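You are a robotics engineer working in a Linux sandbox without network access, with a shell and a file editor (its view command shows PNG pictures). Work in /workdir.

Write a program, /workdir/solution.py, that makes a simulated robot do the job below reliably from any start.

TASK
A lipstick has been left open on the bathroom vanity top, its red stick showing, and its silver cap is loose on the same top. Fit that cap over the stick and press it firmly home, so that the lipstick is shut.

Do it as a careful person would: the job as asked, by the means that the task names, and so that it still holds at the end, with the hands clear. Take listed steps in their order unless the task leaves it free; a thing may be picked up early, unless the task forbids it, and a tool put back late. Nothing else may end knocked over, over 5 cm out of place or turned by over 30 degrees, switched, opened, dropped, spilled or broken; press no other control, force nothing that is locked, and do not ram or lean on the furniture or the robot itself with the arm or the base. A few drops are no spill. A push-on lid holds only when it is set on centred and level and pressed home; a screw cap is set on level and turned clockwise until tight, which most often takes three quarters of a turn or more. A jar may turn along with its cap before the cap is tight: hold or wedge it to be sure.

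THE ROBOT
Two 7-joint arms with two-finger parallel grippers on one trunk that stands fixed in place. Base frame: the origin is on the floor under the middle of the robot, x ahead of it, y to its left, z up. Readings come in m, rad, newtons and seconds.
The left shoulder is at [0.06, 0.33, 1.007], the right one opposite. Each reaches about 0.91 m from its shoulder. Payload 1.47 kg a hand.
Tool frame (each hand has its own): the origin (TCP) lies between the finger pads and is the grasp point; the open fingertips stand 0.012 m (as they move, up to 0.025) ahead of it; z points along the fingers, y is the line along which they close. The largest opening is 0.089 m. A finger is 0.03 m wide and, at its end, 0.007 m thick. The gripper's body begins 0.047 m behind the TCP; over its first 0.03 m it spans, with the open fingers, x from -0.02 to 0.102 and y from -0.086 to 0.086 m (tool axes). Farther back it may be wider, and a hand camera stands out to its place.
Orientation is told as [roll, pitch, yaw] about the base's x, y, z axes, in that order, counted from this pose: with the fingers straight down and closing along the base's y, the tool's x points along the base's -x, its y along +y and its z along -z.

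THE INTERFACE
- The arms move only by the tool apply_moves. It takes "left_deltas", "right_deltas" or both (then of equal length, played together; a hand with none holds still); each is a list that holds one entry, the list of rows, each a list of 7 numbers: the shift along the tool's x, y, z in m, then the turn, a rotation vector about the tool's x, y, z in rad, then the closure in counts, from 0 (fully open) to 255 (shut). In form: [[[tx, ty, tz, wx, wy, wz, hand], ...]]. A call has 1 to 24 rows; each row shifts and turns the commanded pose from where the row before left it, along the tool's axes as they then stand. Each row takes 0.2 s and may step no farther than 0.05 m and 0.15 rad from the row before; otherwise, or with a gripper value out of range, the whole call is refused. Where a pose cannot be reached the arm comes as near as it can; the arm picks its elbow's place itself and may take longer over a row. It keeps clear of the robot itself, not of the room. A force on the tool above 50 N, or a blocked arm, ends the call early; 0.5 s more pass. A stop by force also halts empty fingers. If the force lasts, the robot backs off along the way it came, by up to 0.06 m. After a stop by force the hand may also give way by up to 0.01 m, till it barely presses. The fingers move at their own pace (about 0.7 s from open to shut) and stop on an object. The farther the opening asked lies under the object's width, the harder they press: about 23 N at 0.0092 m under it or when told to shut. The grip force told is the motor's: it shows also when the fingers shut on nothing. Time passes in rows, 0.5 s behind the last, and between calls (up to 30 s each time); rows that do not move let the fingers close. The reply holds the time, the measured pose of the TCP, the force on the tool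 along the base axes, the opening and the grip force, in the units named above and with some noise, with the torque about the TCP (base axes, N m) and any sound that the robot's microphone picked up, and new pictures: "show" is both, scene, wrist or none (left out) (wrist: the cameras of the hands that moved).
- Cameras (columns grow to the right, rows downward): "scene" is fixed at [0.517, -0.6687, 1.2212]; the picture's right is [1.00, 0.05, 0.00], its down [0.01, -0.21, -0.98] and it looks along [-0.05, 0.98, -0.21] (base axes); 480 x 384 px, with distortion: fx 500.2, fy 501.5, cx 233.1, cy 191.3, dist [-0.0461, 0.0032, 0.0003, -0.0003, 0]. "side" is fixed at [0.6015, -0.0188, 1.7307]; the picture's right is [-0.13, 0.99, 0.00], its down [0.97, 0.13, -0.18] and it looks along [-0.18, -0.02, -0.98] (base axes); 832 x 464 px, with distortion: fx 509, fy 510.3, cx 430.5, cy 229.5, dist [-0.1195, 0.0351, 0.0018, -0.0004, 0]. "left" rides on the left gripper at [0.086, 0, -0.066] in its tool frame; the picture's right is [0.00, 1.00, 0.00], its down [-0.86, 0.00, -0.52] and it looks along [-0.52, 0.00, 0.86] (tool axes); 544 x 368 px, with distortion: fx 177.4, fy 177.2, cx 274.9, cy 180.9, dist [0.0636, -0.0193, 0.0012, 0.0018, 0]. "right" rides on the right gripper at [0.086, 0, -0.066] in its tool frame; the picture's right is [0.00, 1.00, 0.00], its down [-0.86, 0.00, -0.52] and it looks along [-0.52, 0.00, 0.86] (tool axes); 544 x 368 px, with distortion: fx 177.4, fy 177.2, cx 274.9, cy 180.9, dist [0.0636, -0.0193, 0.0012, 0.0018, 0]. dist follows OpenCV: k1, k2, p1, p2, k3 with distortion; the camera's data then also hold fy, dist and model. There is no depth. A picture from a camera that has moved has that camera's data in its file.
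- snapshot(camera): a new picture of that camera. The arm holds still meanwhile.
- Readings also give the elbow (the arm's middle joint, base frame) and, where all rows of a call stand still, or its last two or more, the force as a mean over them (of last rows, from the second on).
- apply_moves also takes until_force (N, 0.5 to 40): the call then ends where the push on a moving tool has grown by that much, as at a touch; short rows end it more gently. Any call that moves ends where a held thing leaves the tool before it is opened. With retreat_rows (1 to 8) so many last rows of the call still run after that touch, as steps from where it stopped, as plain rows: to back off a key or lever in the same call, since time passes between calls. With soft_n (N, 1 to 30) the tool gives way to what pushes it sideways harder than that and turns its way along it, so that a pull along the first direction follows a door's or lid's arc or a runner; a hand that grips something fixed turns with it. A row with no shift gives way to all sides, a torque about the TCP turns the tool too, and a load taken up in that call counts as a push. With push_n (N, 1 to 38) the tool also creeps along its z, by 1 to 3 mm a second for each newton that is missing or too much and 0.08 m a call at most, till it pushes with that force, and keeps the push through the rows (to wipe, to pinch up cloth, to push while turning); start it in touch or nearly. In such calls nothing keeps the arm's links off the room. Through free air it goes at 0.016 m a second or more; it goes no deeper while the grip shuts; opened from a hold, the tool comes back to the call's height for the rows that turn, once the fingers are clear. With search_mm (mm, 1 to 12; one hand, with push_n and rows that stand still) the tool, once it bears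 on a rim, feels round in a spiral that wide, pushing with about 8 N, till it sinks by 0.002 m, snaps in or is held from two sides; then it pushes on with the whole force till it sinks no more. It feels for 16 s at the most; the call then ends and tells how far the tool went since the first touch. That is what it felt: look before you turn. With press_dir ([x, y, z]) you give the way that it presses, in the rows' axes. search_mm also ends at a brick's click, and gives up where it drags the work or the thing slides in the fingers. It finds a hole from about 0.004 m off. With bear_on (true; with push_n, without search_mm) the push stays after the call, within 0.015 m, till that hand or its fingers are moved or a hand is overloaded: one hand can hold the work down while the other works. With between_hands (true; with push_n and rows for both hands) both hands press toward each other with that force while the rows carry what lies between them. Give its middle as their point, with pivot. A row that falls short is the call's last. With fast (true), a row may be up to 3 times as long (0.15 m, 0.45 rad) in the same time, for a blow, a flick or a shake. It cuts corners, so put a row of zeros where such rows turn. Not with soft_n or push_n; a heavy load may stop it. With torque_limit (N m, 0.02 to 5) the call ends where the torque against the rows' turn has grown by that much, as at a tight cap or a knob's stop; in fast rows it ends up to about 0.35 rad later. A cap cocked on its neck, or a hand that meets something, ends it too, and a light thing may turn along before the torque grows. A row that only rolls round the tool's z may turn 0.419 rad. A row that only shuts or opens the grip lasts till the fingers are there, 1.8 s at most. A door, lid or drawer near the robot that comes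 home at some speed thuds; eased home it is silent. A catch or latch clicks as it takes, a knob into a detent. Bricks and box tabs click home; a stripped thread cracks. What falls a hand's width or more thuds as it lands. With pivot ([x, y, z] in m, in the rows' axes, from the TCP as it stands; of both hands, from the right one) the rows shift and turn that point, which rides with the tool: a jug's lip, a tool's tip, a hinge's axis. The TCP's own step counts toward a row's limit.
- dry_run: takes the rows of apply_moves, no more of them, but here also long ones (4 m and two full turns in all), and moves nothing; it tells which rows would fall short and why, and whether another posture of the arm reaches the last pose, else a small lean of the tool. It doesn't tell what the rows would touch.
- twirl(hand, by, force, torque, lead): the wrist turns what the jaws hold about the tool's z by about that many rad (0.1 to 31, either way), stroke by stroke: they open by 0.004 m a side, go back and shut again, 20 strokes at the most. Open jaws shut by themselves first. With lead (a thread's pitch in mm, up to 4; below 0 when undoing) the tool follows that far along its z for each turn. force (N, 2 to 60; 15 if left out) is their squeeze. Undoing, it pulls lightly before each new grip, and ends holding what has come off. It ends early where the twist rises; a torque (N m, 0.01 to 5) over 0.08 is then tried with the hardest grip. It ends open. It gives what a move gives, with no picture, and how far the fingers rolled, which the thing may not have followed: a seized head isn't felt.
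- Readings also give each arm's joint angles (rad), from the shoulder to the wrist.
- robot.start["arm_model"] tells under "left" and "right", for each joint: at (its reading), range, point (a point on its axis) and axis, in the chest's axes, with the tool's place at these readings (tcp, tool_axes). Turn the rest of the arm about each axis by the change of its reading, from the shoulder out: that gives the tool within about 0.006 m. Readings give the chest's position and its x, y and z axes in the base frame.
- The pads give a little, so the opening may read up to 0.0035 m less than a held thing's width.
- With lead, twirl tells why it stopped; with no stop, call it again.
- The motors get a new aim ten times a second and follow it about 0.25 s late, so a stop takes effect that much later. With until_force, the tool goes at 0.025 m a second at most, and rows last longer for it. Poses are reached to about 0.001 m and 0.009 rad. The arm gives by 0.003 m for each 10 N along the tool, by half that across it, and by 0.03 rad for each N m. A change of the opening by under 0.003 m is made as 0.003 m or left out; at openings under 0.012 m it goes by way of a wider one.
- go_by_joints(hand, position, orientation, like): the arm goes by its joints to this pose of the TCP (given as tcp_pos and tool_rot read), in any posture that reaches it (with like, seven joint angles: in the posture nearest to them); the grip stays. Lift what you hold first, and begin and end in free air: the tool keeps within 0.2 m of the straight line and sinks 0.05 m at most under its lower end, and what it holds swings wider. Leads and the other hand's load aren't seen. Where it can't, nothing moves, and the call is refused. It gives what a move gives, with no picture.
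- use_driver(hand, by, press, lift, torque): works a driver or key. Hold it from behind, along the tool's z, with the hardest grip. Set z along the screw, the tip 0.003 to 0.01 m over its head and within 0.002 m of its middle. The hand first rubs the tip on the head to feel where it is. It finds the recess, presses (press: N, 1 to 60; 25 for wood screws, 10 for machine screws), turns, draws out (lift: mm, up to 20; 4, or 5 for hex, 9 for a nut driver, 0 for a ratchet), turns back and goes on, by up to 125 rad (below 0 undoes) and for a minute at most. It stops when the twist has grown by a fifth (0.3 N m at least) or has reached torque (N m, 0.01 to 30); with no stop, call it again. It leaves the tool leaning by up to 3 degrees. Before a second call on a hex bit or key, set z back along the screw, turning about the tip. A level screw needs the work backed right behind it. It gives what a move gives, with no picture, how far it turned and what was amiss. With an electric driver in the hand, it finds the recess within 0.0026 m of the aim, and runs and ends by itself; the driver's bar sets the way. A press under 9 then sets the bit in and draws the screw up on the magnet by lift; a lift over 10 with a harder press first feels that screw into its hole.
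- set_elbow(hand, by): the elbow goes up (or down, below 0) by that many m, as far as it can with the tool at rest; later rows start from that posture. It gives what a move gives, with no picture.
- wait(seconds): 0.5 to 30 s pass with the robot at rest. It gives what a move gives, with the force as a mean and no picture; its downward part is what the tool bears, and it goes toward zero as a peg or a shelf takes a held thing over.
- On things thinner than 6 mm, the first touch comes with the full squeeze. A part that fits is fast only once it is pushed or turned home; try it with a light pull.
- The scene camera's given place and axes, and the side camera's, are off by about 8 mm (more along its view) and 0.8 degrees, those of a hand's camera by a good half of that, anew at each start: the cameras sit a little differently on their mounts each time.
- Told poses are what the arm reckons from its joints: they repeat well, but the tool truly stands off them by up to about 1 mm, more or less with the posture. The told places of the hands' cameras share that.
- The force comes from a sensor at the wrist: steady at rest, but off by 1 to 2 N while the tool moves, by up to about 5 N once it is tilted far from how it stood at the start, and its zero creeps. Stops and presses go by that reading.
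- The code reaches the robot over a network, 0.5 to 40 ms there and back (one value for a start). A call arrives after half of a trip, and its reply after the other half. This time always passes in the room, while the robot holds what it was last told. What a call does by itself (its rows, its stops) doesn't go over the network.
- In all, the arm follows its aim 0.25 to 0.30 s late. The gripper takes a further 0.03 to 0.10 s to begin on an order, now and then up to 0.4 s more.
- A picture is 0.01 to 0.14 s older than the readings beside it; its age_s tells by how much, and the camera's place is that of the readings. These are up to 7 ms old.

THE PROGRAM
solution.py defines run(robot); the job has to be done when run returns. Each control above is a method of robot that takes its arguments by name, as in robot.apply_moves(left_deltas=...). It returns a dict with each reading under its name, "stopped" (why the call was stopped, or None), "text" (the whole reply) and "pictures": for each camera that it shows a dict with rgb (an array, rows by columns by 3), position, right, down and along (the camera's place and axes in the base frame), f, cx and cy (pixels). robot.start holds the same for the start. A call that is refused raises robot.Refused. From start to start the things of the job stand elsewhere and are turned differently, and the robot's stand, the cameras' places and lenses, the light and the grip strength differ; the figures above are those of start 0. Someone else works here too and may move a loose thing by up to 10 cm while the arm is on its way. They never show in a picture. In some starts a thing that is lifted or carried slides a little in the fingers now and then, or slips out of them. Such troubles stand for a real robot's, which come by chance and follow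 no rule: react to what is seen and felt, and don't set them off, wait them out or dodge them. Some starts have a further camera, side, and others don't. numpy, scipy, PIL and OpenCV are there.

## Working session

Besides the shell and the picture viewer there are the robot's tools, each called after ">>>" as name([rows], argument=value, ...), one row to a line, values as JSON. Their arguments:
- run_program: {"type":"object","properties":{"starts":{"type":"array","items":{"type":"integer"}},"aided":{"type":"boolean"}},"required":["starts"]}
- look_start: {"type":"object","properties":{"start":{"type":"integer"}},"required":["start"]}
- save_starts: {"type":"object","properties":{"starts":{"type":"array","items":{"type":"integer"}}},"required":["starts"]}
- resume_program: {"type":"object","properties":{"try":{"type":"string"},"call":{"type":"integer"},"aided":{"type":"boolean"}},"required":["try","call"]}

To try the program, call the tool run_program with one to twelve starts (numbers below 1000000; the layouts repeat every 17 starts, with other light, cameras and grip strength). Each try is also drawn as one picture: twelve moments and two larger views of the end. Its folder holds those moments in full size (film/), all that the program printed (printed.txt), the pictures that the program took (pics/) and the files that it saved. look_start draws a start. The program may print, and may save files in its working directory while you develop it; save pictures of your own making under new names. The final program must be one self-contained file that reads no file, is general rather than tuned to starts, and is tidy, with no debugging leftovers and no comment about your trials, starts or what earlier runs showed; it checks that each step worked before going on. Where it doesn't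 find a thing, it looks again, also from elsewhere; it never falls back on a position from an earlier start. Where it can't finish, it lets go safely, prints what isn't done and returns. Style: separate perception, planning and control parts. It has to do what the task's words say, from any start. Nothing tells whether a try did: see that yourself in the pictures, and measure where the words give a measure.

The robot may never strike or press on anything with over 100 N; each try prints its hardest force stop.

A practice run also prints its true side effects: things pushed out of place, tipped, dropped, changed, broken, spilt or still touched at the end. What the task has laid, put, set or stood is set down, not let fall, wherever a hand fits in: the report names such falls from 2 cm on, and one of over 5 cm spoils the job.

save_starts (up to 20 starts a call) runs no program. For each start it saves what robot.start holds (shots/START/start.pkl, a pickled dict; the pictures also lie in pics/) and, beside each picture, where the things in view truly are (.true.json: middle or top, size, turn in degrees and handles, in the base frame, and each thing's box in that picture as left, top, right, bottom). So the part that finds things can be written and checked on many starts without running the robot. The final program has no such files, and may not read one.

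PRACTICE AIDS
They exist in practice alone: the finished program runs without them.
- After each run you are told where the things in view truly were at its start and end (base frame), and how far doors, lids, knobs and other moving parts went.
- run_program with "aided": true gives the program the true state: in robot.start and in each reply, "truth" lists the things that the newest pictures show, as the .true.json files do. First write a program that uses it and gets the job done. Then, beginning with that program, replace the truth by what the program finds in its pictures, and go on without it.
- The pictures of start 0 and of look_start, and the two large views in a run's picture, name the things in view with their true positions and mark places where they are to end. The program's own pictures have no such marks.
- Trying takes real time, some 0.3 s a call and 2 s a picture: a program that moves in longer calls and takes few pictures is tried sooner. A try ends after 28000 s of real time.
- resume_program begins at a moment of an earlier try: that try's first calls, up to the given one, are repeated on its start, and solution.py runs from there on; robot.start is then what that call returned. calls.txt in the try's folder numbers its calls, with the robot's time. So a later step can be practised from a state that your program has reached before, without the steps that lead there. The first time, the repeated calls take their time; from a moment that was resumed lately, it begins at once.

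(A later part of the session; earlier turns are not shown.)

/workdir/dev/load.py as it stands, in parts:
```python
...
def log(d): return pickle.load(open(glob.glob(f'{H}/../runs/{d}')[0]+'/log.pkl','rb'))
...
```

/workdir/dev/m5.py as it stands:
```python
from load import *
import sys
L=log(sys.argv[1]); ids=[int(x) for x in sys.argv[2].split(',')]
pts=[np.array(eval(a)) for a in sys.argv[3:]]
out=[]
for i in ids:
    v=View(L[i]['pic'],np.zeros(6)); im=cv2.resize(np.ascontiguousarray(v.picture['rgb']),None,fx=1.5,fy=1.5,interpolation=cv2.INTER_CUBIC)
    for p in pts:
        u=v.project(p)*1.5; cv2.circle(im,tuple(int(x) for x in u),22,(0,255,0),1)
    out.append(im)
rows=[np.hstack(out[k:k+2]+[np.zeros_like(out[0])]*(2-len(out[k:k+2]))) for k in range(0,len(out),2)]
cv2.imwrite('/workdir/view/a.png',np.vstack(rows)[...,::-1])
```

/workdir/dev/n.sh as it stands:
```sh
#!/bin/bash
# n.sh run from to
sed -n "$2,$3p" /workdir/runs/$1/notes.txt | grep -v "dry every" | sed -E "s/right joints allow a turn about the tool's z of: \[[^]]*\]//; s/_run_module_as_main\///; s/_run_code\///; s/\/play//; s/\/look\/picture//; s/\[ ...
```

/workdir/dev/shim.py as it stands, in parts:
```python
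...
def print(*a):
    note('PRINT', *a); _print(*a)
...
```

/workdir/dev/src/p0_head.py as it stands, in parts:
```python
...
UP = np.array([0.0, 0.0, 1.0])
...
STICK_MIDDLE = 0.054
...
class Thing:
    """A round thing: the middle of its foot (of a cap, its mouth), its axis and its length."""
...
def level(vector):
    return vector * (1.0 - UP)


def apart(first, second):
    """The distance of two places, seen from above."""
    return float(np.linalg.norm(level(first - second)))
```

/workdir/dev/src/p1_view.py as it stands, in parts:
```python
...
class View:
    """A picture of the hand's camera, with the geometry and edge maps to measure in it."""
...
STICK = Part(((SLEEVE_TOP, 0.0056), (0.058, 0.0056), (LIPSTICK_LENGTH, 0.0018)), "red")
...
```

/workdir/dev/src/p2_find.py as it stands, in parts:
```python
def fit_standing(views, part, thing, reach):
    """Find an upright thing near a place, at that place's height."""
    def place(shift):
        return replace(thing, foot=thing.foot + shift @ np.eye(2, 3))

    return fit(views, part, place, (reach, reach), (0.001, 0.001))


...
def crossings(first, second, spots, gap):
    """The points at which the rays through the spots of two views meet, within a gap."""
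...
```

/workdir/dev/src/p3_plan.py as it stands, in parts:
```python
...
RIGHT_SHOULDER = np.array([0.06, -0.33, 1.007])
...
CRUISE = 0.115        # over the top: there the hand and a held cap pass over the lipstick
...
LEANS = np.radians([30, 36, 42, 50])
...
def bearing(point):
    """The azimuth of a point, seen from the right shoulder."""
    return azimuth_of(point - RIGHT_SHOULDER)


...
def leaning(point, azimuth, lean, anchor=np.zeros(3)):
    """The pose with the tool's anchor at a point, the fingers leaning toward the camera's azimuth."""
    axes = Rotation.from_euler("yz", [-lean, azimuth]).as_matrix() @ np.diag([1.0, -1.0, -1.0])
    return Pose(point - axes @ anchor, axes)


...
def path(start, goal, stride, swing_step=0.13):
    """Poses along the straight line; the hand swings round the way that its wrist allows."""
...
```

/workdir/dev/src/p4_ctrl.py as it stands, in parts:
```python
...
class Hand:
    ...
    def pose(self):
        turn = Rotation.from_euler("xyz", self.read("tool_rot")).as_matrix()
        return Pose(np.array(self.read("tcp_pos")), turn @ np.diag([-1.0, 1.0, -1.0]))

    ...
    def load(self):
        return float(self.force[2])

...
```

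```bash
cd /workdir/dev && grep -n "PRINT\|  pic \|end_dark\|= fit_cap\|find_stick\|calibrate (" ../runs/011_start11/notes.txt | sed -E "s/\[ +0\. +0\. 1000\.\]/^/" | awk '/find_stick/ && NR>40 {next} {print}' | cut -c1-170 | head -150
```

```text
5:  pic 0 attempt/calibrate_camera ('ick', [0.533, 0.053, 0.893], 0) ('cap', [0.58, 0.01, 0.883], 0)
8:  pic 1 attempt/calibrate_camera ('ick', [0.533, 0.053, 0.893], 0) ('cap', [0.58, 0.01, 0.883], 0)
16:  pic 2 attempt/calibrate_camera ('ick', [0.533, 0.053, 0.893], 0) ('cap', [0.58, 0.01, 0.883], 0)
18:= find_stick None
21:  pic 3 attempt/calibrate_camera ('ick', [0.533, 0.053, 0.893], 0) ('cap', [0.58, 0.01, 0.883], 0)
26:= find_stick None
29:  pic 4 attempt/calibrate_camera ('ick', [0.533, 0.053, 0.893], 0) ('cap', [0.58, 0.01, 0.883], 0)
32:= find_stick None
35:  pic 5 attempt/calibrate_camera ('ick', [0.533, 0.053, 0.893], 0) ('cap', [0.58, 0.01, 0.883], 0)
39:= find_stick None
42:  pic 6 attempt/calibrate_camera ('ick', [0.533, 0.053, 0.893], 0) ('cap', [0.58, 0.01, 0.883], 0)
46:= find_stick None
49:  pic 7 attempt/calibrate_camera ('ick', [0.533, 0.053, 0.893], 0) ('cap', [0.612, 0.025, 0.87], 90)
51:= find_stick None
54:  pic 8 attempt/calibrate_camera ('ick', [0.533, 0.053, 0.893], 0) ('cap', [0.612, 0.025, 0.87], 90)
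57:= find_stick None
58:PRINT Setback: the lipstick did not show from enough sides.
61:  pic 9 attempt/calibrate_camera ('ick', [0.533, 0.053, 0.893], 0) ('cap', [0.612, 0.025, 0.87], 90)
64:  pic 10 attempt/calibrate_camera ('ick', [0.533, 0.053, 0.893], 0) ('cap', [0.612, 0.025, 0.87], 90)
70:  pic 11 attempt/calibrate_camera ('ick', [0.533, 0.053, 0.893], 0) ('cap', [0.612, 0.025, 0.87], 90)
72:= find_stick T[531.38  51.6  863.28]^
75:  pic 12 attempt/calibrate_camera ('ick', [0.533, 0.053, 0.893], 0) ('cap', [0.612, 0.025, 0.87], 90)
77:= find_stick T[532.27  52.72 863.28]^
80:  pic 13 attempt/calibrate_camera ('ick', [0.533, 0.053, 0.893], 0) ('cap', [0.612, 0.025, 0.87], 90)
82:= find_stick T[531.03  50.87 863.28]^
85:  pic 14 attempt/calibrate_camera ('ick', [0.533, 0.053, 0.893], 0) ('cap', [0.612, 0.025, 0.87], 90)
87:= find_stick T[531.33  52.47 863.28]^
90:  pic 15 attempt/calibrate_camera ('ick', [0.533, 0.053, 0.893], 0) ('cap', [0.612, 0.025, 0.87], 90)
92:= find_stick T[533.47  53.39 863.28]^
95:  pic 16 attempt/calibrate_camera ('ick', [0.533, 0.053, 0.893], 0) ('cap', [0.612, 0.025, 0.87], 90)
97:= find_stick T[532.86  51.33 863.28]^
100:  pic 17 attempt/calibrate_camera ('ick', [0.533, 0.053, 0.893], 0) ('cap', [0.612, 0.025, 0.87], 90)
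102:= find_stick T[532.07  51.95 863.28]^
103:= calibrate ([ 9.8  -2.94  8.33  0.1   0.45  6.05], [532.67  52.67 913.38], 0.20320853653917054)
106:  pic 18 attempt/find_cap/look_past_lipstick ('ick', [0.533, 0.053, 0.893], 0) ('cap', [0.612, 0.025, 0.87], 90)
109:= find_stick T[533.05  52.55 859.38]^
112:  pic 19 attempt/find_cap/look_past_lipstick ('ick', [0.533, 0.053, 0.893], 0) ('cap', [0.612, 0.025, 0.87], 90)
114:= find_stick T[532.67  52.88 859.38]^
116:= fit_cap T[594.22  15.44 869.88][913.55 406.74   0.  ] s0.63 w0.00
118:= fit_cap T[ 658.05 -232.09  869.88][766.04 642.79   0.  ] s0.18 w0.00
122:  pic 20 attempt/find_cap/inspect/look_past_lipstick ('ick', [0.533, 0.053, 0.893], 0) ('cap', [0.612, 0.025, 0.87], 90)
127:  pic 21 attempt/find_cap/inspect/look_past_lipstick ('ick', [0.533, 0.053, 0.893], 0) ('cap', [0.612, 0.025, 0.87], 90)
132:  pic 22 attempt/find_cap/inspect/look_past_lipstick ('ick', [0.533, 0.053, 0.893], 0) ('cap', [0.612, 0.025, 0.87], 90)
136:= fit_cap T[587.93  15.96 869.88][882.95 469.47   0.  ] s0.97 w0.00
139:  pic 23 attempt/tend_lying_cap/find_mouth ('ick', [0.533, 0.053, 0.893], 0) ('cap', [0.612, 0.025, 0.87], 90)
140:= end_darkness 0.9877442913129926
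150:PRINT Setback: a move was stopped (stopped in row 3 (right hand): the held thing left the tool; the commanded pose is now the measured one).
154:  pic 24 attempt/find_cap/look_past_lipstick ('ick', [0.533, 0.053, 0.893], 0) ('cap', [0.602, 0.045, 0.871], 90)
159:  pic 25 attempt/find_cap/look_past_lipstick ('ick', [0.533, 0.053, 0.893], 0) ('cap', [0.602, 0.045, 0.871], 90)
163:= fit_cap T[610.59  23.61 869.88][-309.02  951.06    0.  ] s0.81 w0.00
165:= fit_cap T[ 657.54 -229.77  869.88][809.02 587.79   0.  ] s0.18 w0.00
167:= fit_cap T[583.74 404.1  869.88][-309.02  951.06    0.  ] s0.26 w0.00
171:  pic 26 attempt/find_cap/inspect/look_past_lipstick ('ick', [0.533, 0.053, 0.893], 0) ('cap', [0.602, 0.045, 0.871], 90)
176:  pic 27 attempt/find_cap/inspect/look_past_lipstick ('ick', [0.533, 0.053, 0.893], 0) ('cap', [0.602, 0.045, 0.871], 90)
181:  pic 28 attempt/find_cap/inspect/look_past_lipstick ('ick', [0.533, 0.053, 0.893], 0) ('cap', [0.602, 0.045, 0.871], 90)
185:= fit_cap T[611.13  23.17 869.88][-374.61  927.18    0.  ] s0.68 w0.00
188:  pic 29 attempt/tend_lying_cap/find_mouth ('ick', [0.533, 0.053, 0.893], 0) ('cap', [0.602, 0.045, 0.871], 90)
189:= end_darkness 0.995044351555407
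204:  pic 30 attempt/find_cap/look_past_lipstick ('ick', [0.533, 0.053, 0.893], 0) ('cap', [0.608, 0.027, 0.871], 90)
210:  pic 31 attempt/find_cap/look_past_lipstick ('ick', [0.533, 0.053, 0.893], 0) ('cap', [0.608, 0.027, 0.871], 90)
214:= fit_cap T[591.41  16.45 869.88][848.05 529.92   0.  ] s0.68 w0.00
216:= fit_cap T[ 659.27 -240.9   869.88][939.69 342.02   0.  ] s0.16 w0.00
218:= fit_cap T[581.44 395.05 869.88][-309.02  951.06    0.  ] s0.30 w0.00
220:= fit_cap T[ 815.16 -200.84  869.88][939.69 342.02   0.  ] s0.22 w0.00
224:  pic 32 attempt/find_cap/inspect/look_past_lipstick ('ick', [0.533, 0.053, 0.893], 0) ('cap', [0.608, 0.027, 0.871], 90)
229:  pic 33 attempt/find_cap/inspect/look_past_lipstick ('ick', [0.533, 0.053, 0.893], 0) ('cap', [0.608, 0.027, 0.871], 90)
235:  pic 34 attempt/find_cap/inspect/look_past_lipstick ('ick', [0.533, 0.053, 0.893], 0) ('cap', [0.608, 0.027, 0.871], 90)
239:= fit_cap T[585.41  15.45 869.88][848.05 529.92   0.  ] s1.08 w0.00
242:  pic 35 attempt/tend_lying_cap/find_mouth ('ick', [0.533, 0.053, 0.893], 0) ('cap', [0.608, 0.027, 0.871], 90)
243:= end_darkness 0.5160998404026031
258:  pic 36 attempt/find_cap/look_past_lipstick ('ick', [0.533, 0.053, 0.893], 0) ('cap', [0.614, 0.02, 0.871], 90)
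263:  pic 37 attempt/find_cap/look_past_lipstick ('ick', [0.533, 0.053, 0.893], 0) ('cap', [0.614, 0.02, 0.871], 90)
267:= fit_cap T[597.26   9.47 869.88][848.05 529.92   0.  ] s0.56 w0.00
269:= fit_cap T[ 656.27 -230.24  869.88][809.02 587.79   0.  ] s0.17 w0.00
271:= fit_cap T[578.66 447.11 869.88][-997.56   69.76    0.  ] s0.27 w0.00
273:= fit_cap T[522.71  45.3  859.38]^ s0.19 w1.60
277:  pic 38 attempt/find_cap/inspect/look_past_lipstick ('ick', [0.533, 0.053, 0.893], 0) ('cap', [0.614, 0.02, 0.871], 90)
282:  pic 39 attempt/find_cap/inspect/look_past_lipstick ('ick', [0.533, 0.053, 0.893], 0) ('cap', [0.614, 0.02, 0.871], 90)
287:  pic 40 attempt/find_cap/inspect/look_past_lipstick ('ick', [0.533, 0.053, 0.893], 0) ('cap', [0.614, 0.02, 0.871], 90)
290:= fit_cap T[591.26   7.47 869.88][848.05 529.92   0.  ] s1.05 w0.00
293:  pic 41 attempt/tend_lying_cap/find_mouth ('ick', [0.533, 0.053, 0.893], 0) ('cap', [0.614, 0.02, 0.871], 90)
294:= end_darkness 0.42519450187683105
309:  pic 42 attempt/find_cap/look_past_lipstick ('ick', [0.533, 0.053, 0.893], 0) ('cap', [0.61, 0.03, 0.871], 90)
314:  pic 43 attempt/find_cap/look_past_lipstick ('ick', [0.533, 0.053, 0.893], 0) ('cap', [0.61, 0.03, 0.871], 90)
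318:= fit_cap T[593.11  18.93 869.88][848.05 529.92   0.  ] s0.63 w0.00
320:= fit_cap T[ 657.28 -230.33  869.88][809.02 587.79   0.  ] s0.16 w0.00
322:= fit_cap T[582.15 400.29 869.88][-309.02  951.06    0.  ] s0.27 w0.00
324:= fit_cap T[657.77 340.66 869.88][978.15 207.91   0.  ] s0.27 w0.00
328:  pic 44 attempt/find_cap/inspect/look_past_lipstick ('ick', [0.533, 0.053, 0.893], 0) ('cap', [0.61, 0.03, 0.871], 90)
333:  pic 45 attempt/find_cap/inspect/look_past_lipstick ('ick', [0.533, 0.053, 0.893], 0) ('cap', [0.61, 0.03, 0.871], 90)
339:  pic 46 attempt/find_cap/inspect/look_past_lipstick ('ick', [0.533, 0.053, 0.893], 0) ('cap', [0.61, 0.03, 0.871], 90)
343:= fit_cap T[588.11  18.93 869.88][848.05 529.92   0.  ] s1.05 w0.00
346:  pic 47 attempt/tend_lying_cap/find_mouth ('ick', [0.533, 0.053, 0.893], 0) ('cap', [0.61, 0.03, 0.871], 90)
347:= end_darkness 0.48831284046173096
362:  pic 48 attempt/find_cap/look_past_lipstick ('ick', [0.533, 0.053, 0.893], 0) ('cap', [0.611, 0.024, 0.871], 90)
367:  pic 49 attempt/find_cap/look_past_lipstick ('ick', [0.533, 0.053, 0.893], 0) ('cap', [0.611, 0.024, 0.871], 90)
371:= fit_cap T[594.39  14.09 869.88][848.05 529.92   0.  ] s0.64 w0.00
373:= fit_cap T[ 657.62 -230.53  869.88][809.02 587.79   0.  ] s0.19 w0.00
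375:= fit_cap T[659.64 326.5  869.88][961.26 275.64   0.  ] s0.36 w0.00
377:= fit_cap T[660.55 325.39 869.88][961.26 275.64   0.  ] s0.34 w0.00
379:= fit_cap T[524.89  59.1  859.38]^ s0.20 w0.08
383:  pic 50 attempt/find_cap/inspect/look_past_lipstick ('ick', [0.533, 0.053, 0.893], 0) ('cap', [0.611, 0.024, 0.871], 90)
388:  pic 51 attempt/find_cap/inspect/look_past_lipstick ('ick', [0.533, 0.053, 0.893], 0) ('cap', [0.611, 0.024, 0.871], 90)
393:  pic 52 attempt/find_cap/inspect/look_past_lipstick ('ick', [0.533, 0.053, 0.893], 0) ('cap', [0.611, 0.024, 0.871], 90)
397:= fit_cap T[589.31  11.73 869.88][809.02 587.79   0.  ] s1.06 w0.00
400:  pic 53 attempt/tend_lying_cap/find_mouth ('ick', [0.533, 0.053, 0.893], 0) ('cap', [0.611, 0.024, 0.871], 90)
401:= end_darkness 0.511124849319458
416:  pic 54 attempt/find_cap/look_past_lipstick ('ick', [0.533, 0.053, 0.893], 0) ('cap', [0.61, 0.028, 0.871], 90)
422:  pic 55 attempt/find_cap/look_past_lipstick ('ick', [0.533, 0.053, 0.893], 0) ('cap', [0.61, 0.028, 0.871], 90)
426:= fit_cap T[594.15  18.19 869.88][848.05 529.92   0.  ] s0.61 w0.00
428:= fit_cap T[ 657.43 -239.44  869.88][939.69 342.02   0.  ] s0.17 w0.00
430:= fit_cap T[584.86 401.86 869.88][-309.02  951.06    0.  ] s0.29 w0.00
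432:= fit_cap T[525.65  37.63 869.88][766.04 642.79   0.  ] s0.16 w0.00
436:  pic 56 attempt/find_cap/inspect/look_past_lipstick ('ick', [0.533, 0.053, 0.893], 0) ('cap', [0.61, 0.028, 0.871], 90)
441:  pic 57 attempt/find_cap/inspect/look_past_lipstick ('ick', [0.533, 0.053, 0.893], 0) ('cap', [0.61, 0.028, 0.871], 90)
446:  pic 58 attempt/find_cap/inspect/look_past_lipstick ('ick', [0.533, 0.053, 0.893], 0) ('cap', [0.61, 0.028, 0.871], 90)
450:= fit_cap T[588.15  17.19 869.88][848.05 529.92   0.  ] s1.07 w0.00
453:  pic 59 attempt/tend_lying_cap/find_mouth ('ick', [0.533, 0.053, 0.893], 0) ('cap', [0.61, 0.028, 0.871], 90)
454:= end_darkness 0.5074985325336456
469:  pic 60 attempt/find_cap/look_past_lipstick ('ick', [0.533, 0.053, 0.893], 0) ('cap', [0.61, 0.026, 0.871], 90)
474:  pic 61 attempt/find_cap/look_past_lipstick ('ick', [0.533, 0.053, 0.893], 0) ('cap', [0.61, 0.026, 0.871], 90)
478:= fit_cap T[592.53  15.32 869.88][848.05 529.92   0.  ] s0.66 w0.00
480:= fit_cap T[ 652.79 -234.04  869.88][809.02 587.79   0.  ] s0.15 w0.00
484:  pic 62 attempt/find_cap/inspect/look_past_lipstick ('ick', [0.533, 0.053, 0.893], 0) ('cap', [0.61, 0.026, 0.871], 90)
489:  pic 63 attempt/find_cap/inspect/look_past_lipstick ('ick', [0.533, 0.053, 0.893], 0) ('cap', [0.61, 0.026, 0.871], 90)
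494:  pic 64 attempt/find_cap/inspect/look_past_lipstick ('ick', [0.533, 0.053, 0.893], 0) ('cap', [0.61, 0.026, 0.871], 90)
498:= fit_cap T[587.53  15.32 869.88][848.05 529.92   0.  ] s1.09 w0.00
501:  pic 65 attempt/tend_lying_cap/find_mouth ('ick', [0.533, 0.053, 0.893], 0) ('cap', [0.61, 0.026, 0.871], 90)
502:= end_darkness 0.5169016718864441
517:  pic 66 attempt/find_cap/look_past_lipstick ('ick', [0.533, 0.053, 0.893], 0) ('cap', [0.612, 0.025, 0.871], 90)
522:  pic 67 attempt/find_cap/look_past_lipstick ('ick', [0.533, 0.053, 0.893], 0) ('cap', [0.612, 0.025, 0.871], 90)
526:= fit_cap T[594.82  13.98 869.88][848.05 529.92   0.  ] s0.64 w0.00
528:= fit_cap T[ 657.91 -230.8   869.88][809.02 587.79   0.  ] s0.19 w0.00
530:= fit_cap T[724.38 322.49 869.88][961.26 275.64   0.  ] s0.24 w0.00
534:  pic 68 attempt/find_cap/inspect/look_past_lipstick ('ick', [0.533, 0.053, 0.893], 0) ('cap', [0.612, 0.025, 0.871], 90)
539:  pic 69 attempt/find_cap/inspect/look_past_lipstick ('ick', [0.533, 0.053, 0.893], 0) ('cap', [0.612, 0.025, 0.871], 90)
544:  pic 70 attempt/find_cap/inspect/look_past_lipstick ('ick', [0.533, 0.053, 0.893], 0) ('cap', [0.612, 0.025, 0.871], 90)
548:= fit_cap T[590.74  11.62 869.88][809.02 587.79   0.  ] s1.04 w0.00
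551:  pic 71 attempt/tend_lying_cap/find_mouth ('ick', [0.533, 0.053, 0.893], 0) ('cap', [0.612, 0.025, 0.871], 90)
552:= end_darkness 0.4998309016227722
567:  pic 72 attempt/find_cap/look_past_lipstick ('ick', [0.533, 0.053, 0.893], 0) ('cap', [0.608, 0.03, 0.871], 90)
572:  pic 73 attempt/find_cap/look_past_lipstick ('ick', [0.533, 0.053, 0.893], 0) ('cap', [0.608, 0.03, 0.871], 90)
576:= fit_cap T[591.88  20.22 869.88][848.05 529.92   0.  ] s0.67 w0.00
578:= fit_cap T[ 657.06 -230.38  869.88][809.02 587.79   0.  ] s0.17 w0.00
580:= fit_cap T[ 805.55 -263.01  859.38]^ s0.28 w0.10
584:  pic 74 attempt/find_cap/inspect/look_past_lipstick ('ick', [0.533, 0.053, 0.893], 0) ('cap', [0.608, 0.03, 0.871], 90)
589:  pic 75 attempt/find_cap/inspect/look_past_lipstick ('ick', [0.533, 0.053, 0.893], 0) ('cap', [0.608, 0.03, 0.871], 90)
594:  pic 76 attempt/find_cap/inspect/look_past_lipstick ('ick', [0.533, 0.053, 0.893], 0) ('cap', [0.608, 0.03, 0.871], 90)
598:= fit_cap T[586.88  18.22 869.88][848.05 529.92   0.  ] s1.07 w0.00
601:  pic 77 attempt/tend_lying_cap/find_mouth ('ick', [0.533, 0.053, 0.893], 0) ('cap', [0.608, 0.03, 0.871], 90)
```

```bash
cd /workdir/dev && ./n.sh 011_start11 1 58 200; echo ....; ./n.sh 011_start11 136 152 220; echo ....;  ./n.sh 011_start11 185 203 220; echo ....; ./n.sh 011_start11 239 257 220; python m5.py 011_start11 0,1,2,6 "(0.533,0.053,0.914)"
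```

```text
     6.5 attempt/park_other_hand/move/send [ 368.5 -132.4 1201.9] [0.0, -0.002, 0.0] el [ 0.06 -0.37  1.3 ] F [-0.03, 0.07, 0.02] op 0.0887 0.0
    11.9 calibrate_camera/try_move/move/send [ 423.  -148.2 1110.9] [-0.005, 0.545, -2.527] el [-0.06 -0.39  1.27] F [0.3, 0.7, -0.4] op 0.0887 0.1
    13.4 calibrate_camera/try_move/move/send [ 430.  -149.4 1100.3] [0.002, 0.607, -2.838] el [-0.08 -0.36  1.27] F [0.0, 0.53, -0.55] op 0.0887 0.2
  pic 0 attempt/calibrate_camera ('ick', [0.533, 0.053, 0.893], 0) ('cap', [0.58, 0.01, 0.883], 0)
    20.5 calibrate_camera/try_move/move/send [ 460.3   -0.5 1100.5] [-0.002, 0.614, -2.847] el [ 0.01 -0.31  1.3 ] F [0.12, 0.39, -0.58] op 0.0887 0.0
  pic 1 attempt/calibrate_camera ('ick', [0.533, 0.053, 0.893], 0) ('cap', [0.58, 0.01, 0.883], 0)
= fit_standing T[528.91  50.63 865.21]^ s0.96 w-0.31
= fit_standing T[530.2   50.88 865.21]^ s0.97 w-0.51
= fit_standing T[528.6   69.65 773.79]^ s0.31 w-1.90
= fit_standing T[542.63  64.65 773.79]^ s0.97 w0.42
= triangulate_stick T[542.63  64.65 773.79]^
    26.6 calibrate_camera/try_move/move/send [465.1   1.  973.7] [0.003, 0.52, -2.452] el [ 0.07 -0.31  1.3 ] F [0.42, 0.64, -0.33] op 0.0887 0.0
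  pic 2 attempt/calibrate_camera ('ick', [0.533, 0.053, 0.893], 0) ('cap', [0.58, 0.01, 0.883], 0)
= fit_standing T[551.94  66.74 773.79]^ s0.97 w2.29
= find_stick None
    31.1 calibrate_camera/try_move/move/send [449.8 -10.3 888.5] [-0.002, 0.525, -2.456] el [ 0.1 -0.3  1.3] F [0.41, 0.54, -0.24] op 0.0887 0.0
  pic 3 attempt/calibrate_camera ('ick', [0.533, 0.053, 0.893], 0) ('cap', [0.58, 0.01, 0.883], 0)
= fit_standing T[591.8   93.81 773.79]^ s0.52 w4.03
= fit_standing T[593.35  94.58 773.79]^ s0.48 w3.93
= fit_standing T[551.85  65.67 773.79]^ s0.16 w8.28
= fit_standing T[591.51  97.41 773.79]^ s0.72 w7.75
= find_stick None
    33.7 calibrate_camera/try_move/move/send [481.   13.6 889.1] [0.004, 0.876, -2.451] el [ 0.14 -0.24  1.28] F [0.69, 0.83, -0.33] op 0.0887 0.0
  pic 4 attempt/calibrate_camera ('ick', [0.533, 0.053, 0.893], 0) ('cap', [0.58, 0.01, 0.883], 0)
= fit_standing T[591.06  97.34 773.79]^ s0.81 w4.32
= fit_standing T[580.97  89.28 773.79]^ s0.78 w5.19
= find_stick None
    36.3 calibrate_camera/try_move/move/send [505.4  31.2 889. ] [-0.004, 0.524, -3.061] el [ 0.03 -0.13  1.22] F [-0.21, 0.41, -0.69] op 0.0887 0.0
  pic 5 attempt/calibrate_camera ('ick', [0.533, 0.053, 0.893], 0) ('cap', [0.58, 0.01, 0.883], 0)
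= fit_standing T[507.21  85.44 773.79]^ s0.56 w0.34
= fit_standing T[509.43  74.94 773.79]^ s0.54 w3.34
= fit_standing T[516.02  72.72 773.79]^ s0.69 w4.57
= find_stick None
    38.9 calibrate_camera/try_move/move/send [504.1  33.3 888.5] [0.002, 0.171, -2.457] el [ 0.11 -0.16  1.25] F [-0.02, 0.28, -0.07] op 0.0887 0.0
  pic 6 attempt/calibrate_camera ('ick', [0.533, 0.053, 0.893], 0) ('cap', [0.58, 0.01, 0.883], 0)
= fit_standing T[466.98  -0.4  773.79]^ s0.54 w0.44
= fit_standing T[489.62  21.34 773.79]^ s0.44 w0.96
= fit_standing T[470.87  -6.87 773.79]^ s0.51 w6.33
= find_stick None
    41.7 calibrate_camera/try_move/move/send [535.7  25.5 889.2] [-0.004, 0.564, -1.759] el [ 0.15 -0.21  1.26] F [0.82, 0.97, 0.36] op 0.0887 0.0
  pic 7 attempt/calibrate_camera ('ick', [0.533, 0.053, 0.893], 0) ('cap', [0.612, 0.025, 0.87], 90)
= fit_standing T[513.97  44.78 773.79]^ s0.67 w-0.27
= find_stick None
    43.9 calibrate_camera/try_move/move/send [511.2  39.1 888.7] [0.0, 0.527, -2.45] el [ 0.1  -0.19  1.27] F [0.2, 0.49, -0.33] op 0.0887 0.0
  pic 8 attempt/calibrate_camera ('ick', [0.533, 0.053, 0.893], 0) ('cap', [0.612, 0.025, 0.87], 90)
= fit_standing T[517.88  43.6  773.79]^ s0.60 w1.09
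= fit_standing T[515.55  33.61 773.79]^ s0.48 w1.96
= find_stick None
PRINT Setback: the lipstick did not show from enough sides.
....
= fit_cap T[587.93  15.96 869.88][882.95 469.47   0.  ] s0.97 w0.00
   121.6 find_mouth/try_move/move/send [463.7 -53.6 977.3] [-0.002, 0.606, -2.543] el [-0.02 -0.24  1.28] F [0.22, 0.52, -0.46] op 0.0887 0.0
  pic 23 attempt/tend_lying_cap/find_mouth ('ick', [0.533, 0.053, 0.893], 0) ('cap', [0.612, 0.025, 0.87], 90)
= end_darkness 0.9877442913129926
   129.6 tend_lying_cap/travel/move/send [618.2  31.4 974.8] [0.002, -0.001, -2.653] el [ 0.24 -0.14  1.16] F [-0.44, 0.16, 0.0] op 0.0459 0.0
   132.1 attempt/tend_lying_cap/move/send [618.2  31.9 936.3] [0.002, -0.001, -2.653] el [ 0.23 -0.13  1.16] F [-0.15, 0.17, 0.02] op 0.0459 0.0
   135.1 tend_lying_cap/take/lower/send [618.2  32.7 886.1] [0.0, 0.005, -2.653] el [ 0.22 -0.12  1.15] F [-0.24, -0.13, 0.08] op 0.0459 0.0
   136.6 tend_lying_cap/take/grip/send [618.2  32.7 886.2] [0.0, 0.005, -2.653] el [ 0.22 -0.12  1.15] F [-0.24, -0.16, 0.17] op 0.0207 27.7
   141.1 travel/rise/move/send [618.2  32.1 973.9] [0.0, 0.005, -2.653] el [ 0.23 -0.14  1.16] F [-0.25, -0.04, 0.06] op 0.0207 27.9
   144.4 set_down/travel/move/send [614.8  17.8 974.1] [-0.004, -0.002, 2.147] el [ 0.22 -0.13  1.16] F [-0.15, 0.09, -0.23] op 0.0207 27.8
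   146.2 tend_lying_cap/set_down/move/send [614.1  18.4 938.2] [0.006, -0.002, 2.148] el [ 0.21 -0.12  1.15] F [-0.2, 0.0, -0.1] op 0.0 21.4 stopped in row 3 (right hand): the held thing left the tool; the commanded pose
PRINT Setback: a move was stopped (stopped in row 3 (right hand): the held thing left the tool; the commanded pose is now the measured one).
   148.6 look_past_lipstick/rise/move/send [614.2  18.1 974.1] [0.006, -0.002, 2.148] el [ 0.22 -0.13  1.16] F [-0.23, 0.05, 0.03] op 0.0 20.2
....
= fit_cap T[611.13  23.17 869.88][-374.61  927.18    0.  ] s0.68 w0.00
   186.8 find_mouth/try_move/move/send [622.6 -91.6 977.6] [0.0, 0.606, -2.738] el [ 0.11 -0.19  1.27] F [-0.02, 0.61, -0.2] op 0.0887 0.1
  pic 29 attempt/tend_lying_cap/find_mouth ('ick', [0.533, 0.053, 0.893], 0) ('cap', [0.602, 0.045, 0.871], 90)
= end_darkness 0.995044351555407
   192.8 tend_lying_cap/travel/move/send [606.3  35.7 973.7] [-0.002, 0.0, 1.953] el [ 0.22 -0.12  1.15] F [-0.21, 0.17, 0.12] op 0.0462 0.1
   195.3 attempt/tend_lying_cap/move/send [606.4  34.8 936.3] [-0.002, 0.0, 1.953] el [ 0.21 -0.11  1.14] F [-0.45, 0.0, 0.0] op 0.0462 0.0
   198.3 tend_lying_cap/take/lower/send [606.8  34.6 886.8] [-0.002, 0.0, 1.953] el [ 0.2  -0.1   1.13] F [-0.31, 0.03, 0.11] op 0.0462 0.2
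   199.8 tend_lying_cap/take/grip/send [606.8  34.6 886.9] [-0.002, 0.0, 1.953] el [ 0.2  -0.1   1.13] F [-0.35, 0.07, 0.2] op 0.0207 28.4
   204.3 travel/rise/move/send [606.4  34.5 974.2] [-0.002, 0.0, 1.953] el [ 0.22 -0.12  1.15] F [-0.35, -0.07, -0.02] op 0.0207 27.7
   208.0 set_down/travel/move/send [617.7  32.7 974. ] [0.003, -0.003, -2.564] el [ 0.24 -0.14  1.15] F [-0.33, 0.13, 0.02] op 0.0207 28.0
   211.7 tend_lying_cap/set_down/move/send [617.4  32.7 906.6] [0.003, -0.003, -2.564] el [ 0.22 -0.12  1.15] F [-0.35, 0.19, -0.15] op 0.0207 27.5
   216.7 tend_lying_cap/set_down/lower/send [617.5  33.6 887. ] [-0.007, 0.005, -2.564] el [ 0.22 -0.12  1.14] F [-0.4, 0.5, 0.5] op 0.0207 28.3 stopped in row 22 (right hand): the force on the tool changed by as much as
   218.0 set_down/release/grip/send [617.4  33.6 887. ] [-0.007, 0.005, -2.564] el [ 0.22 -0.12  1.14] F [-0.46, 0.29, 0.2] op 0.0408 0.1
   222.5 release/rise/move/send [617.4  32.9 973.9] [-0.007, 0.005, -2.565] el [ 0.23 -0.14  1.16] F [-0.26, 0.14, 0.1] op 0.0408 0.0
   235.1 look_past_lipstick/try_move/move/send [ 431.1 -149.6 1100.8] [0.004, 0.604, -2.835] el [-0.11 -0.19  1.21] F [-0.14, 0.44, -0.52] op 0.0887 0.1
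....
= fit_cap T[585.41  15.45 869.88][848.05 529.92   0.  ] s1.08 w0.00
   262.9 find_mouth/try_move/move/send [465.8 -60.  976.3] [0.0, 0.611, -2.559] el [-0.04 -0.22  1.26] F [0.0, 0.82, -0.41] op 0.0887 0.1
  pic 35 attempt/tend_lying_cap/find_mouth ('ick', [0.533, 0.053, 0.893], 0) ('cap', [0.608, 0.027, 0.871], 90)
= end_darkness 0.5160998404026031
   270.9 tend_lying_cap/travel/move/send [613.3  33.7 974.6] [-0.003, 0.005, -2.585] el [ 0.23 -0.14  1.16] F [-0.4, 0.19, 0.21] op 0.0459 0.0
   273.4 attempt/tend_lying_cap/move/send [614.1  32.9 936.5] [0.005, -0.003, -2.583] el [ 0.22 -0.13  1.15] F [-0.4, 0.18, 0.12] op 0.0459 0.0
   276.6 tend_lying_cap/take/lower/send [614.4  33.5 885.7] [-0.003, 0.002, -2.583] el [ 0.22 -0.12  1.14] F [-0.27, 0.13, 0.03] op 0.0459 0.0
   278.1 tend_lying_cap/take/grip/send [614.4  33.5 885.9] [-0.003, 0.004, -2.583] el [ 0.21 -0.12  1.14] F [-0.27, 0.02, 0.04] op 0.0204 27.1
   282.6 travel/rise/move/send [613.9  33.8 974.4] [-0.003, 0.004, -2.583] el [ 0.23 -0.14  1.16] F [-0.26, 0.23, 0.02] op 0.0204 28.0
   283.8 set_down/travel/move/send [618.   32.7 974.4] [-0.003, 0.004, -2.566] el [ 0.23 -0.14  1.16] F [-0.35, 0.25, -0.1] op 0.0204 27.7
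   287.4 tend_lying_cap/set_down/move/send [617.3  33.  906.3] [0.005, -0.005, -2.565] el [ 0.22 -0.12  1.15] F [-0.34, 0.18, 0.09] op 0.0204 27.9
   292.6 tend_lying_cap/set_down/lower/send [617.4  32.4 885.7] [0.005, -0.005, -2.565] el [ 0.22 -0.12  1.14] F [0.0, 0.3, 0.4] op 0.0204 27.9 stopped in row 23 (right hand): the force on the tool changed by as much as 
   294.4 set_down/release/grip/send [617.5  32.3 885.7] [-0.004, -0.005, -2.566] el [ 0.22 -0.12  1.14] F [-0.27, 0.42, 0.33] op 0.0405 0.0
   298.9 release/rise/move/send [616.9  32.5 974.4] [-0.004, -0.005, -2.566] el [ 0.24 -0.14  1.16] F [-0.32, 0.31, 0.05] op 0.0405 0.1
   311.4 look_past_lipstick/try_move/move/send [ 430.1 -150.2 1099. ] [-0.004, 0.613, -2.84] el [-0.12 -0.21  1.21] F [-0.13, 0.55, -0.52] op 0.0884 0.0
```

View /workdir/view/a.png

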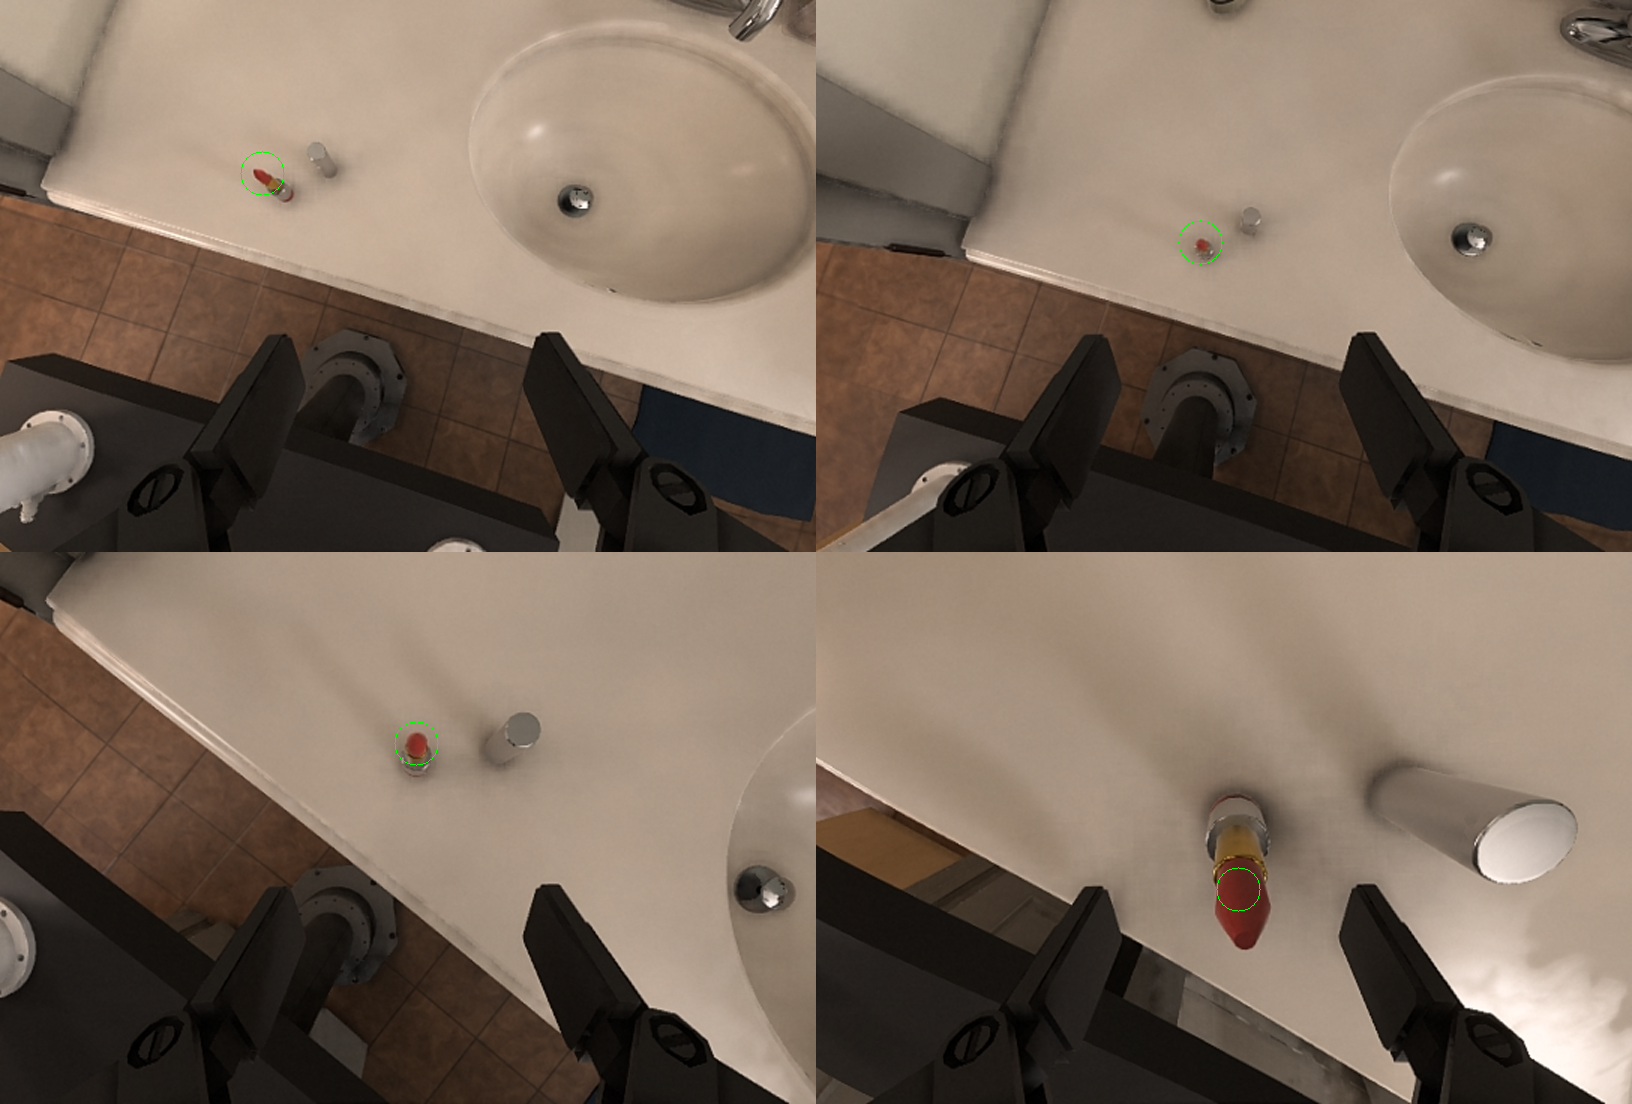

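```bash
cd /workdir && ls shots | head -30; python - <<'E'
import pickle,glob,numpy as np
np.set_printoptions(precision=4,suppress=True)
s=pickle.load(open(sorted(glob.glob('shots/*/start.pkl'))[0],'rb'))
print([k for k in s])
m=s['arm_model']['right']
for k,v in m.items():
    if isinstance(v,list) and isinstance(v[0],dict):
        for j in v: print(j)
    else: print(k,v)
print(s['right_joint angles'])
E
tail -5 runs/011_start12/calls.txt | cut -c1-300; sed -n 1,3p runs/011_start12/calls.txt | cut -c1-300; grep -n apply runs/011_start12/calls.txt | cut -c1-100
```

```text
0
1
10
11
12
13
14
15
16
2
3
4
5
6
7
8
9
['stopped', 'text', 't', 'left_tcp_pos', 'left_tool_rot', 'left_contact_force', 'left_torque', 'left_opening', 'left_gripper_force', 'left_joint angles', 'left_elbow', 'right_tcp_pos', 'right_tool_rot', 'right_contact_force', 'right_torque', 'right_opening', 'right_gripper_force', 'right_joint angles', 'right_elbow', 'chest position', 'chest axes', 'pictures', 'arm_model']
at [1.13865, -0.37193, -0.42621, 1.72805, -0.15359, 1.75249, -2.43142]
range [[-3.05433, 3.05433], [-2.02458, 2.05949], [-3.05433, 3.05433], [-0.05236, 3.15905], [-3.05433, 3.05433], [-1.65806, 3.10669], [-3.05433, 3.05433]]
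point [[0.06, -0.33, 0.0], [0.06, -0.33, 0.0], [0.0154, -0.4267, 0.273], [0.0538, -0.3953, 0.2903], [0.3064, -0.1937, 0.4276], [0.3064, -0.1937, 0.4276], [0.364, -0.1441, 0.3306]]
axis [[0.0, 0.0, 1.0], [-0.9081, 0.4189, 0.0], [-0.1522, -0.3299, 0.9317], [-0.6654, 0.7312, 0.1502], [0.7456, 0.6414, 0.1809], [-0.6521, 0.7581, -0.0002], [0.0002, 0.0, -1.0]]
slides [False, False, False, False, False, False, False]
tcp [0.364, -0.1441, 0.1808]
tool_axes [[-1.0, -0.0002, -0.0002], [-0.0002, 1.0, 0.0], [0.0002, 0.0, -1.0]]
[1.138, -0.372, -0.426, 1.728, -0.154, 1.752, -2.431]
106 41.8 s dry_run
107 41.8 s dry_run
108 41.9 s dry_run
109 41.9 s dry_run
110 43.4 s apply_moves
1 3.5 s apply_moves
2 3.5 s dry_run
3 8.8 s apply_moves
1:1 3.5 s apply_moves
3:3 8.8 s apply_moves
4:4 10.4 s apply_moves
7:7 17.6 s apply_moves
10:10 25.8 s apply_moves
13:13 30.3 s apply_moves
16:16 33.0 s apply_moves
19:19 35.6 s apply_moves
22:22 39.9 s apply_moves
110:110 43.4 s apply_moves
```

View /workdir/runs/011_start12/film.png

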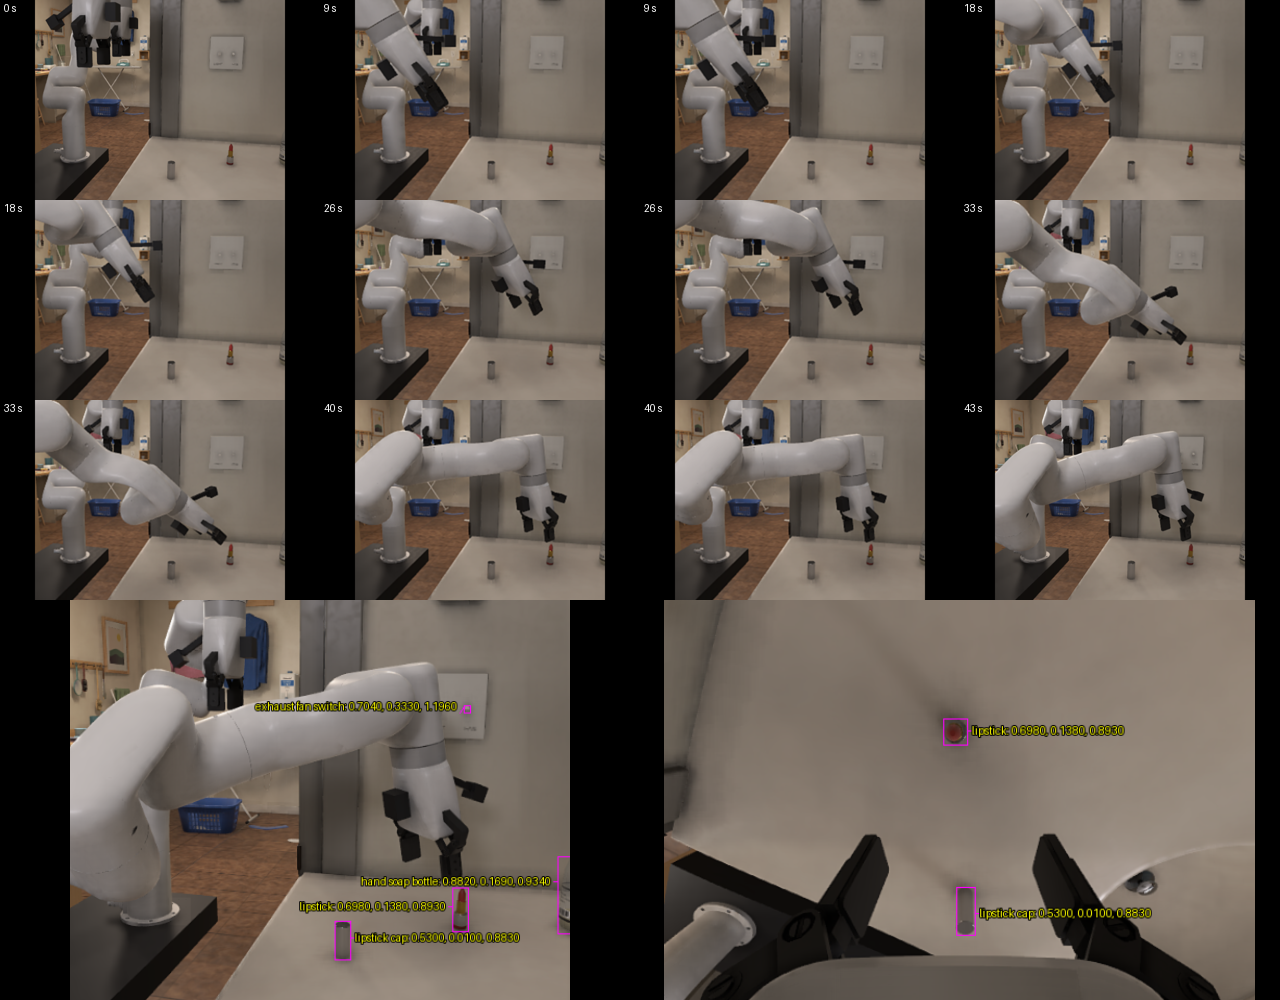

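```bash
cd /workdir/dev && cat > t9.py <<'E'
from load import *
import json
def stretch(pose):
    o=pose.position-0.247*pose.axes[:,2]-RIGHT_SHOULDER; a=o@pose.axes[:,2]
    return np.hypot(a,np.linalg.norm(o-a*pose.axes[:,2])-0.076)
for s in range(17):
    st=pickle.load(open(f'../shots/{s}/start.pkl','rb')); T={}
    for f in glob.glob(f'../shots/{s}/pics/*.true.json'):
        j=json.load(open(f))
        for t in (j['things'] if isinstance(j,dict) else j): T[t['name']]=t
    l=np.array(T['lipstick']['centre']); c=np.array(T['lipstick cap']['centre']); p=level(l)+(0.86+CRUISE)*UP
    print(s,st['chest position'],l[:2],c[:2],'gap %.3f h %.3f'%(apart(l,c),apart(l,RIGHT_SHOULDER)),[round(float(stretch(leaning(p,bearing(p),a))),3) for a in LEANS])
print()
for r in sorted(glob.glob('../runs/01[01]_*')):
    L=log(os.path.basename(r)); A,B=(View(L[i]['pic'],np.zeros(6)) for i in (0,1)); out=[]
    for p in crossings(A,B,red_spots,0.02):
        fs=[fit_standing([v],STICK,Thing(p-STICK_MIDDLE*UP,UP,.066),.008) for v in (A,B)]
        out.append('z%.3f '%(p[2]-STICK_MIDDLE)+' '.join('%.2f/%.1f'%(f.score,f.swell) for f in fs))
    print(r[8:],' | '.join(out))
E
python t9.py
```

```text
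0 [0.0, 0.0002, 1.007] [0.67 0.06] [ 0.58 -0.09] gap 0.172 h 0.721 [0.551, 0.529, 0.51, 0.488]
1 [-0.0001, -0.0, 1.0071] [0.64 0.06] [ 0.58 -0.04] gap 0.122 h 0.704 [0.534, 0.512, 0.492, 0.471]
2 [-0.0001, -0.0001, 1.007] [ 0.73 -0.02] [ 0.58 -0.04] gap 0.157 h 0.744 [0.573, 0.551, 0.531, 0.51]
3 [-0.0, 0.0001, 1.007] [0.73 0.03] [ 0.58 -0.09] gap 0.196 h 0.765 [0.593, 0.572, 0.553, 0.531]
4 [0.0001, -0.0001, 1.0069] [0.57 0.  ] [ 0.58 -0.09] gap 0.092 h 0.610 [0.445, 0.422, 0.401, 0.378]
5 [-0.0002, -0.0, 1.0071] [0.61 0.08] [ 0.58 -0.04] gap 0.122 h 0.687 [0.518, 0.496, 0.476, 0.454]
6 [0.0001, -0.0001, 1.007] [0.55 0.03] [ 0.58 -0.04] gap 0.071 h 0.609 [0.444, 0.421, 0.4, 0.377]
7 [-0.0, 0.0001, 1.007] [0.73 0.04] [ 0.58 -0.04] gap 0.169 h 0.765 [0.593, 0.571, 0.552, 0.531]
8 [0.0001, -0.0, 1.007] [0.67 0.05] [0.53 0.01] gap 0.146 h 0.718 [0.548, 0.526, 0.507, 0.485]
9 [0.0002, -0.0, 1.007] [0.7  0.04] [ 0.58 -0.04] gap 0.144 h 0.739 [0.568, 0.546, 0.527, 0.506]
10 [0.0001, 0.0, 1.007] [0.64 0.06] [ 0.58 -0.04] gap 0.113 h 0.695 [0.526, 0.503, 0.484, 0.462]
11 [-0.0, -0.0001, 1.0069] [0.53 0.05] [0.58 0.01] gap 0.064 h 0.609 [0.443, 0.42, 0.4, 0.377]
12 [0.0, -0.0001, 1.0069] [0.7  0.14] [0.53 0.01] gap 0.211 h 0.791 [0.619, 0.597, 0.578, 0.557]
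13 [0.0, 0.0002, 1.007] [0.69 0.06] [ 0.58 -0.04] gap 0.151 h 0.743 [0.572, 0.55, 0.531, 0.51]
14 [0.0, 0.0001, 1.0072] [0.56 0.15] [0.58 0.01] gap 0.140 h 0.693 [0.524, 0.502, 0.482, 0.46]
15 [0.0, -0.0, 1.007] [0.56 0.02] [ 0.58 -0.04] gap 0.064 h 0.612 [0.446, 0.423, 0.403, 0.38]
16 [-0.0, -0.0001, 1.007] [0.67 0.07] [ 0.58 -0.09] gap 0.181 h 0.727 [0.556, 0.534, 0.515, 0.493]

010_start0 z0.856 0.95/-0.4 0.95/-0.5
010_start1 z0.853 0.94/-0.4 0.95/-0.5
010_start2 z0.858 0.95/-0.2 0.96/-0.2
010_start3 z0.863 0.73/-0.1 0.94/-0.3
011_start1 z0.856 0.93/-0.5 0.94/-0.6
011_start10 z0.846 0.95/-0.2 0.96/-0.4
011_start11 z0.865 0.96/-0.3 0.97/-0.5 | z0.774 0.31/-1.9 0.97/0.4
011_start12 z0.857 0.93/-0.4 0.92/-0.5
011_start4 z0.875 0.96/-0.4 0.97/-0.5
011_start5 z0.861 0.94/-0.5 0.96/-0.7
011_start6 z0.874 0.96/-0.4 0.96/-0.6
011_start7 z0.869 0.47/-0.2 0.94/-0.2
011_start8 z0.854 0.95/-0.2 0.95/-0.4
011_start9 z0.864 0.93/-0.4 0.93/-0.5
```

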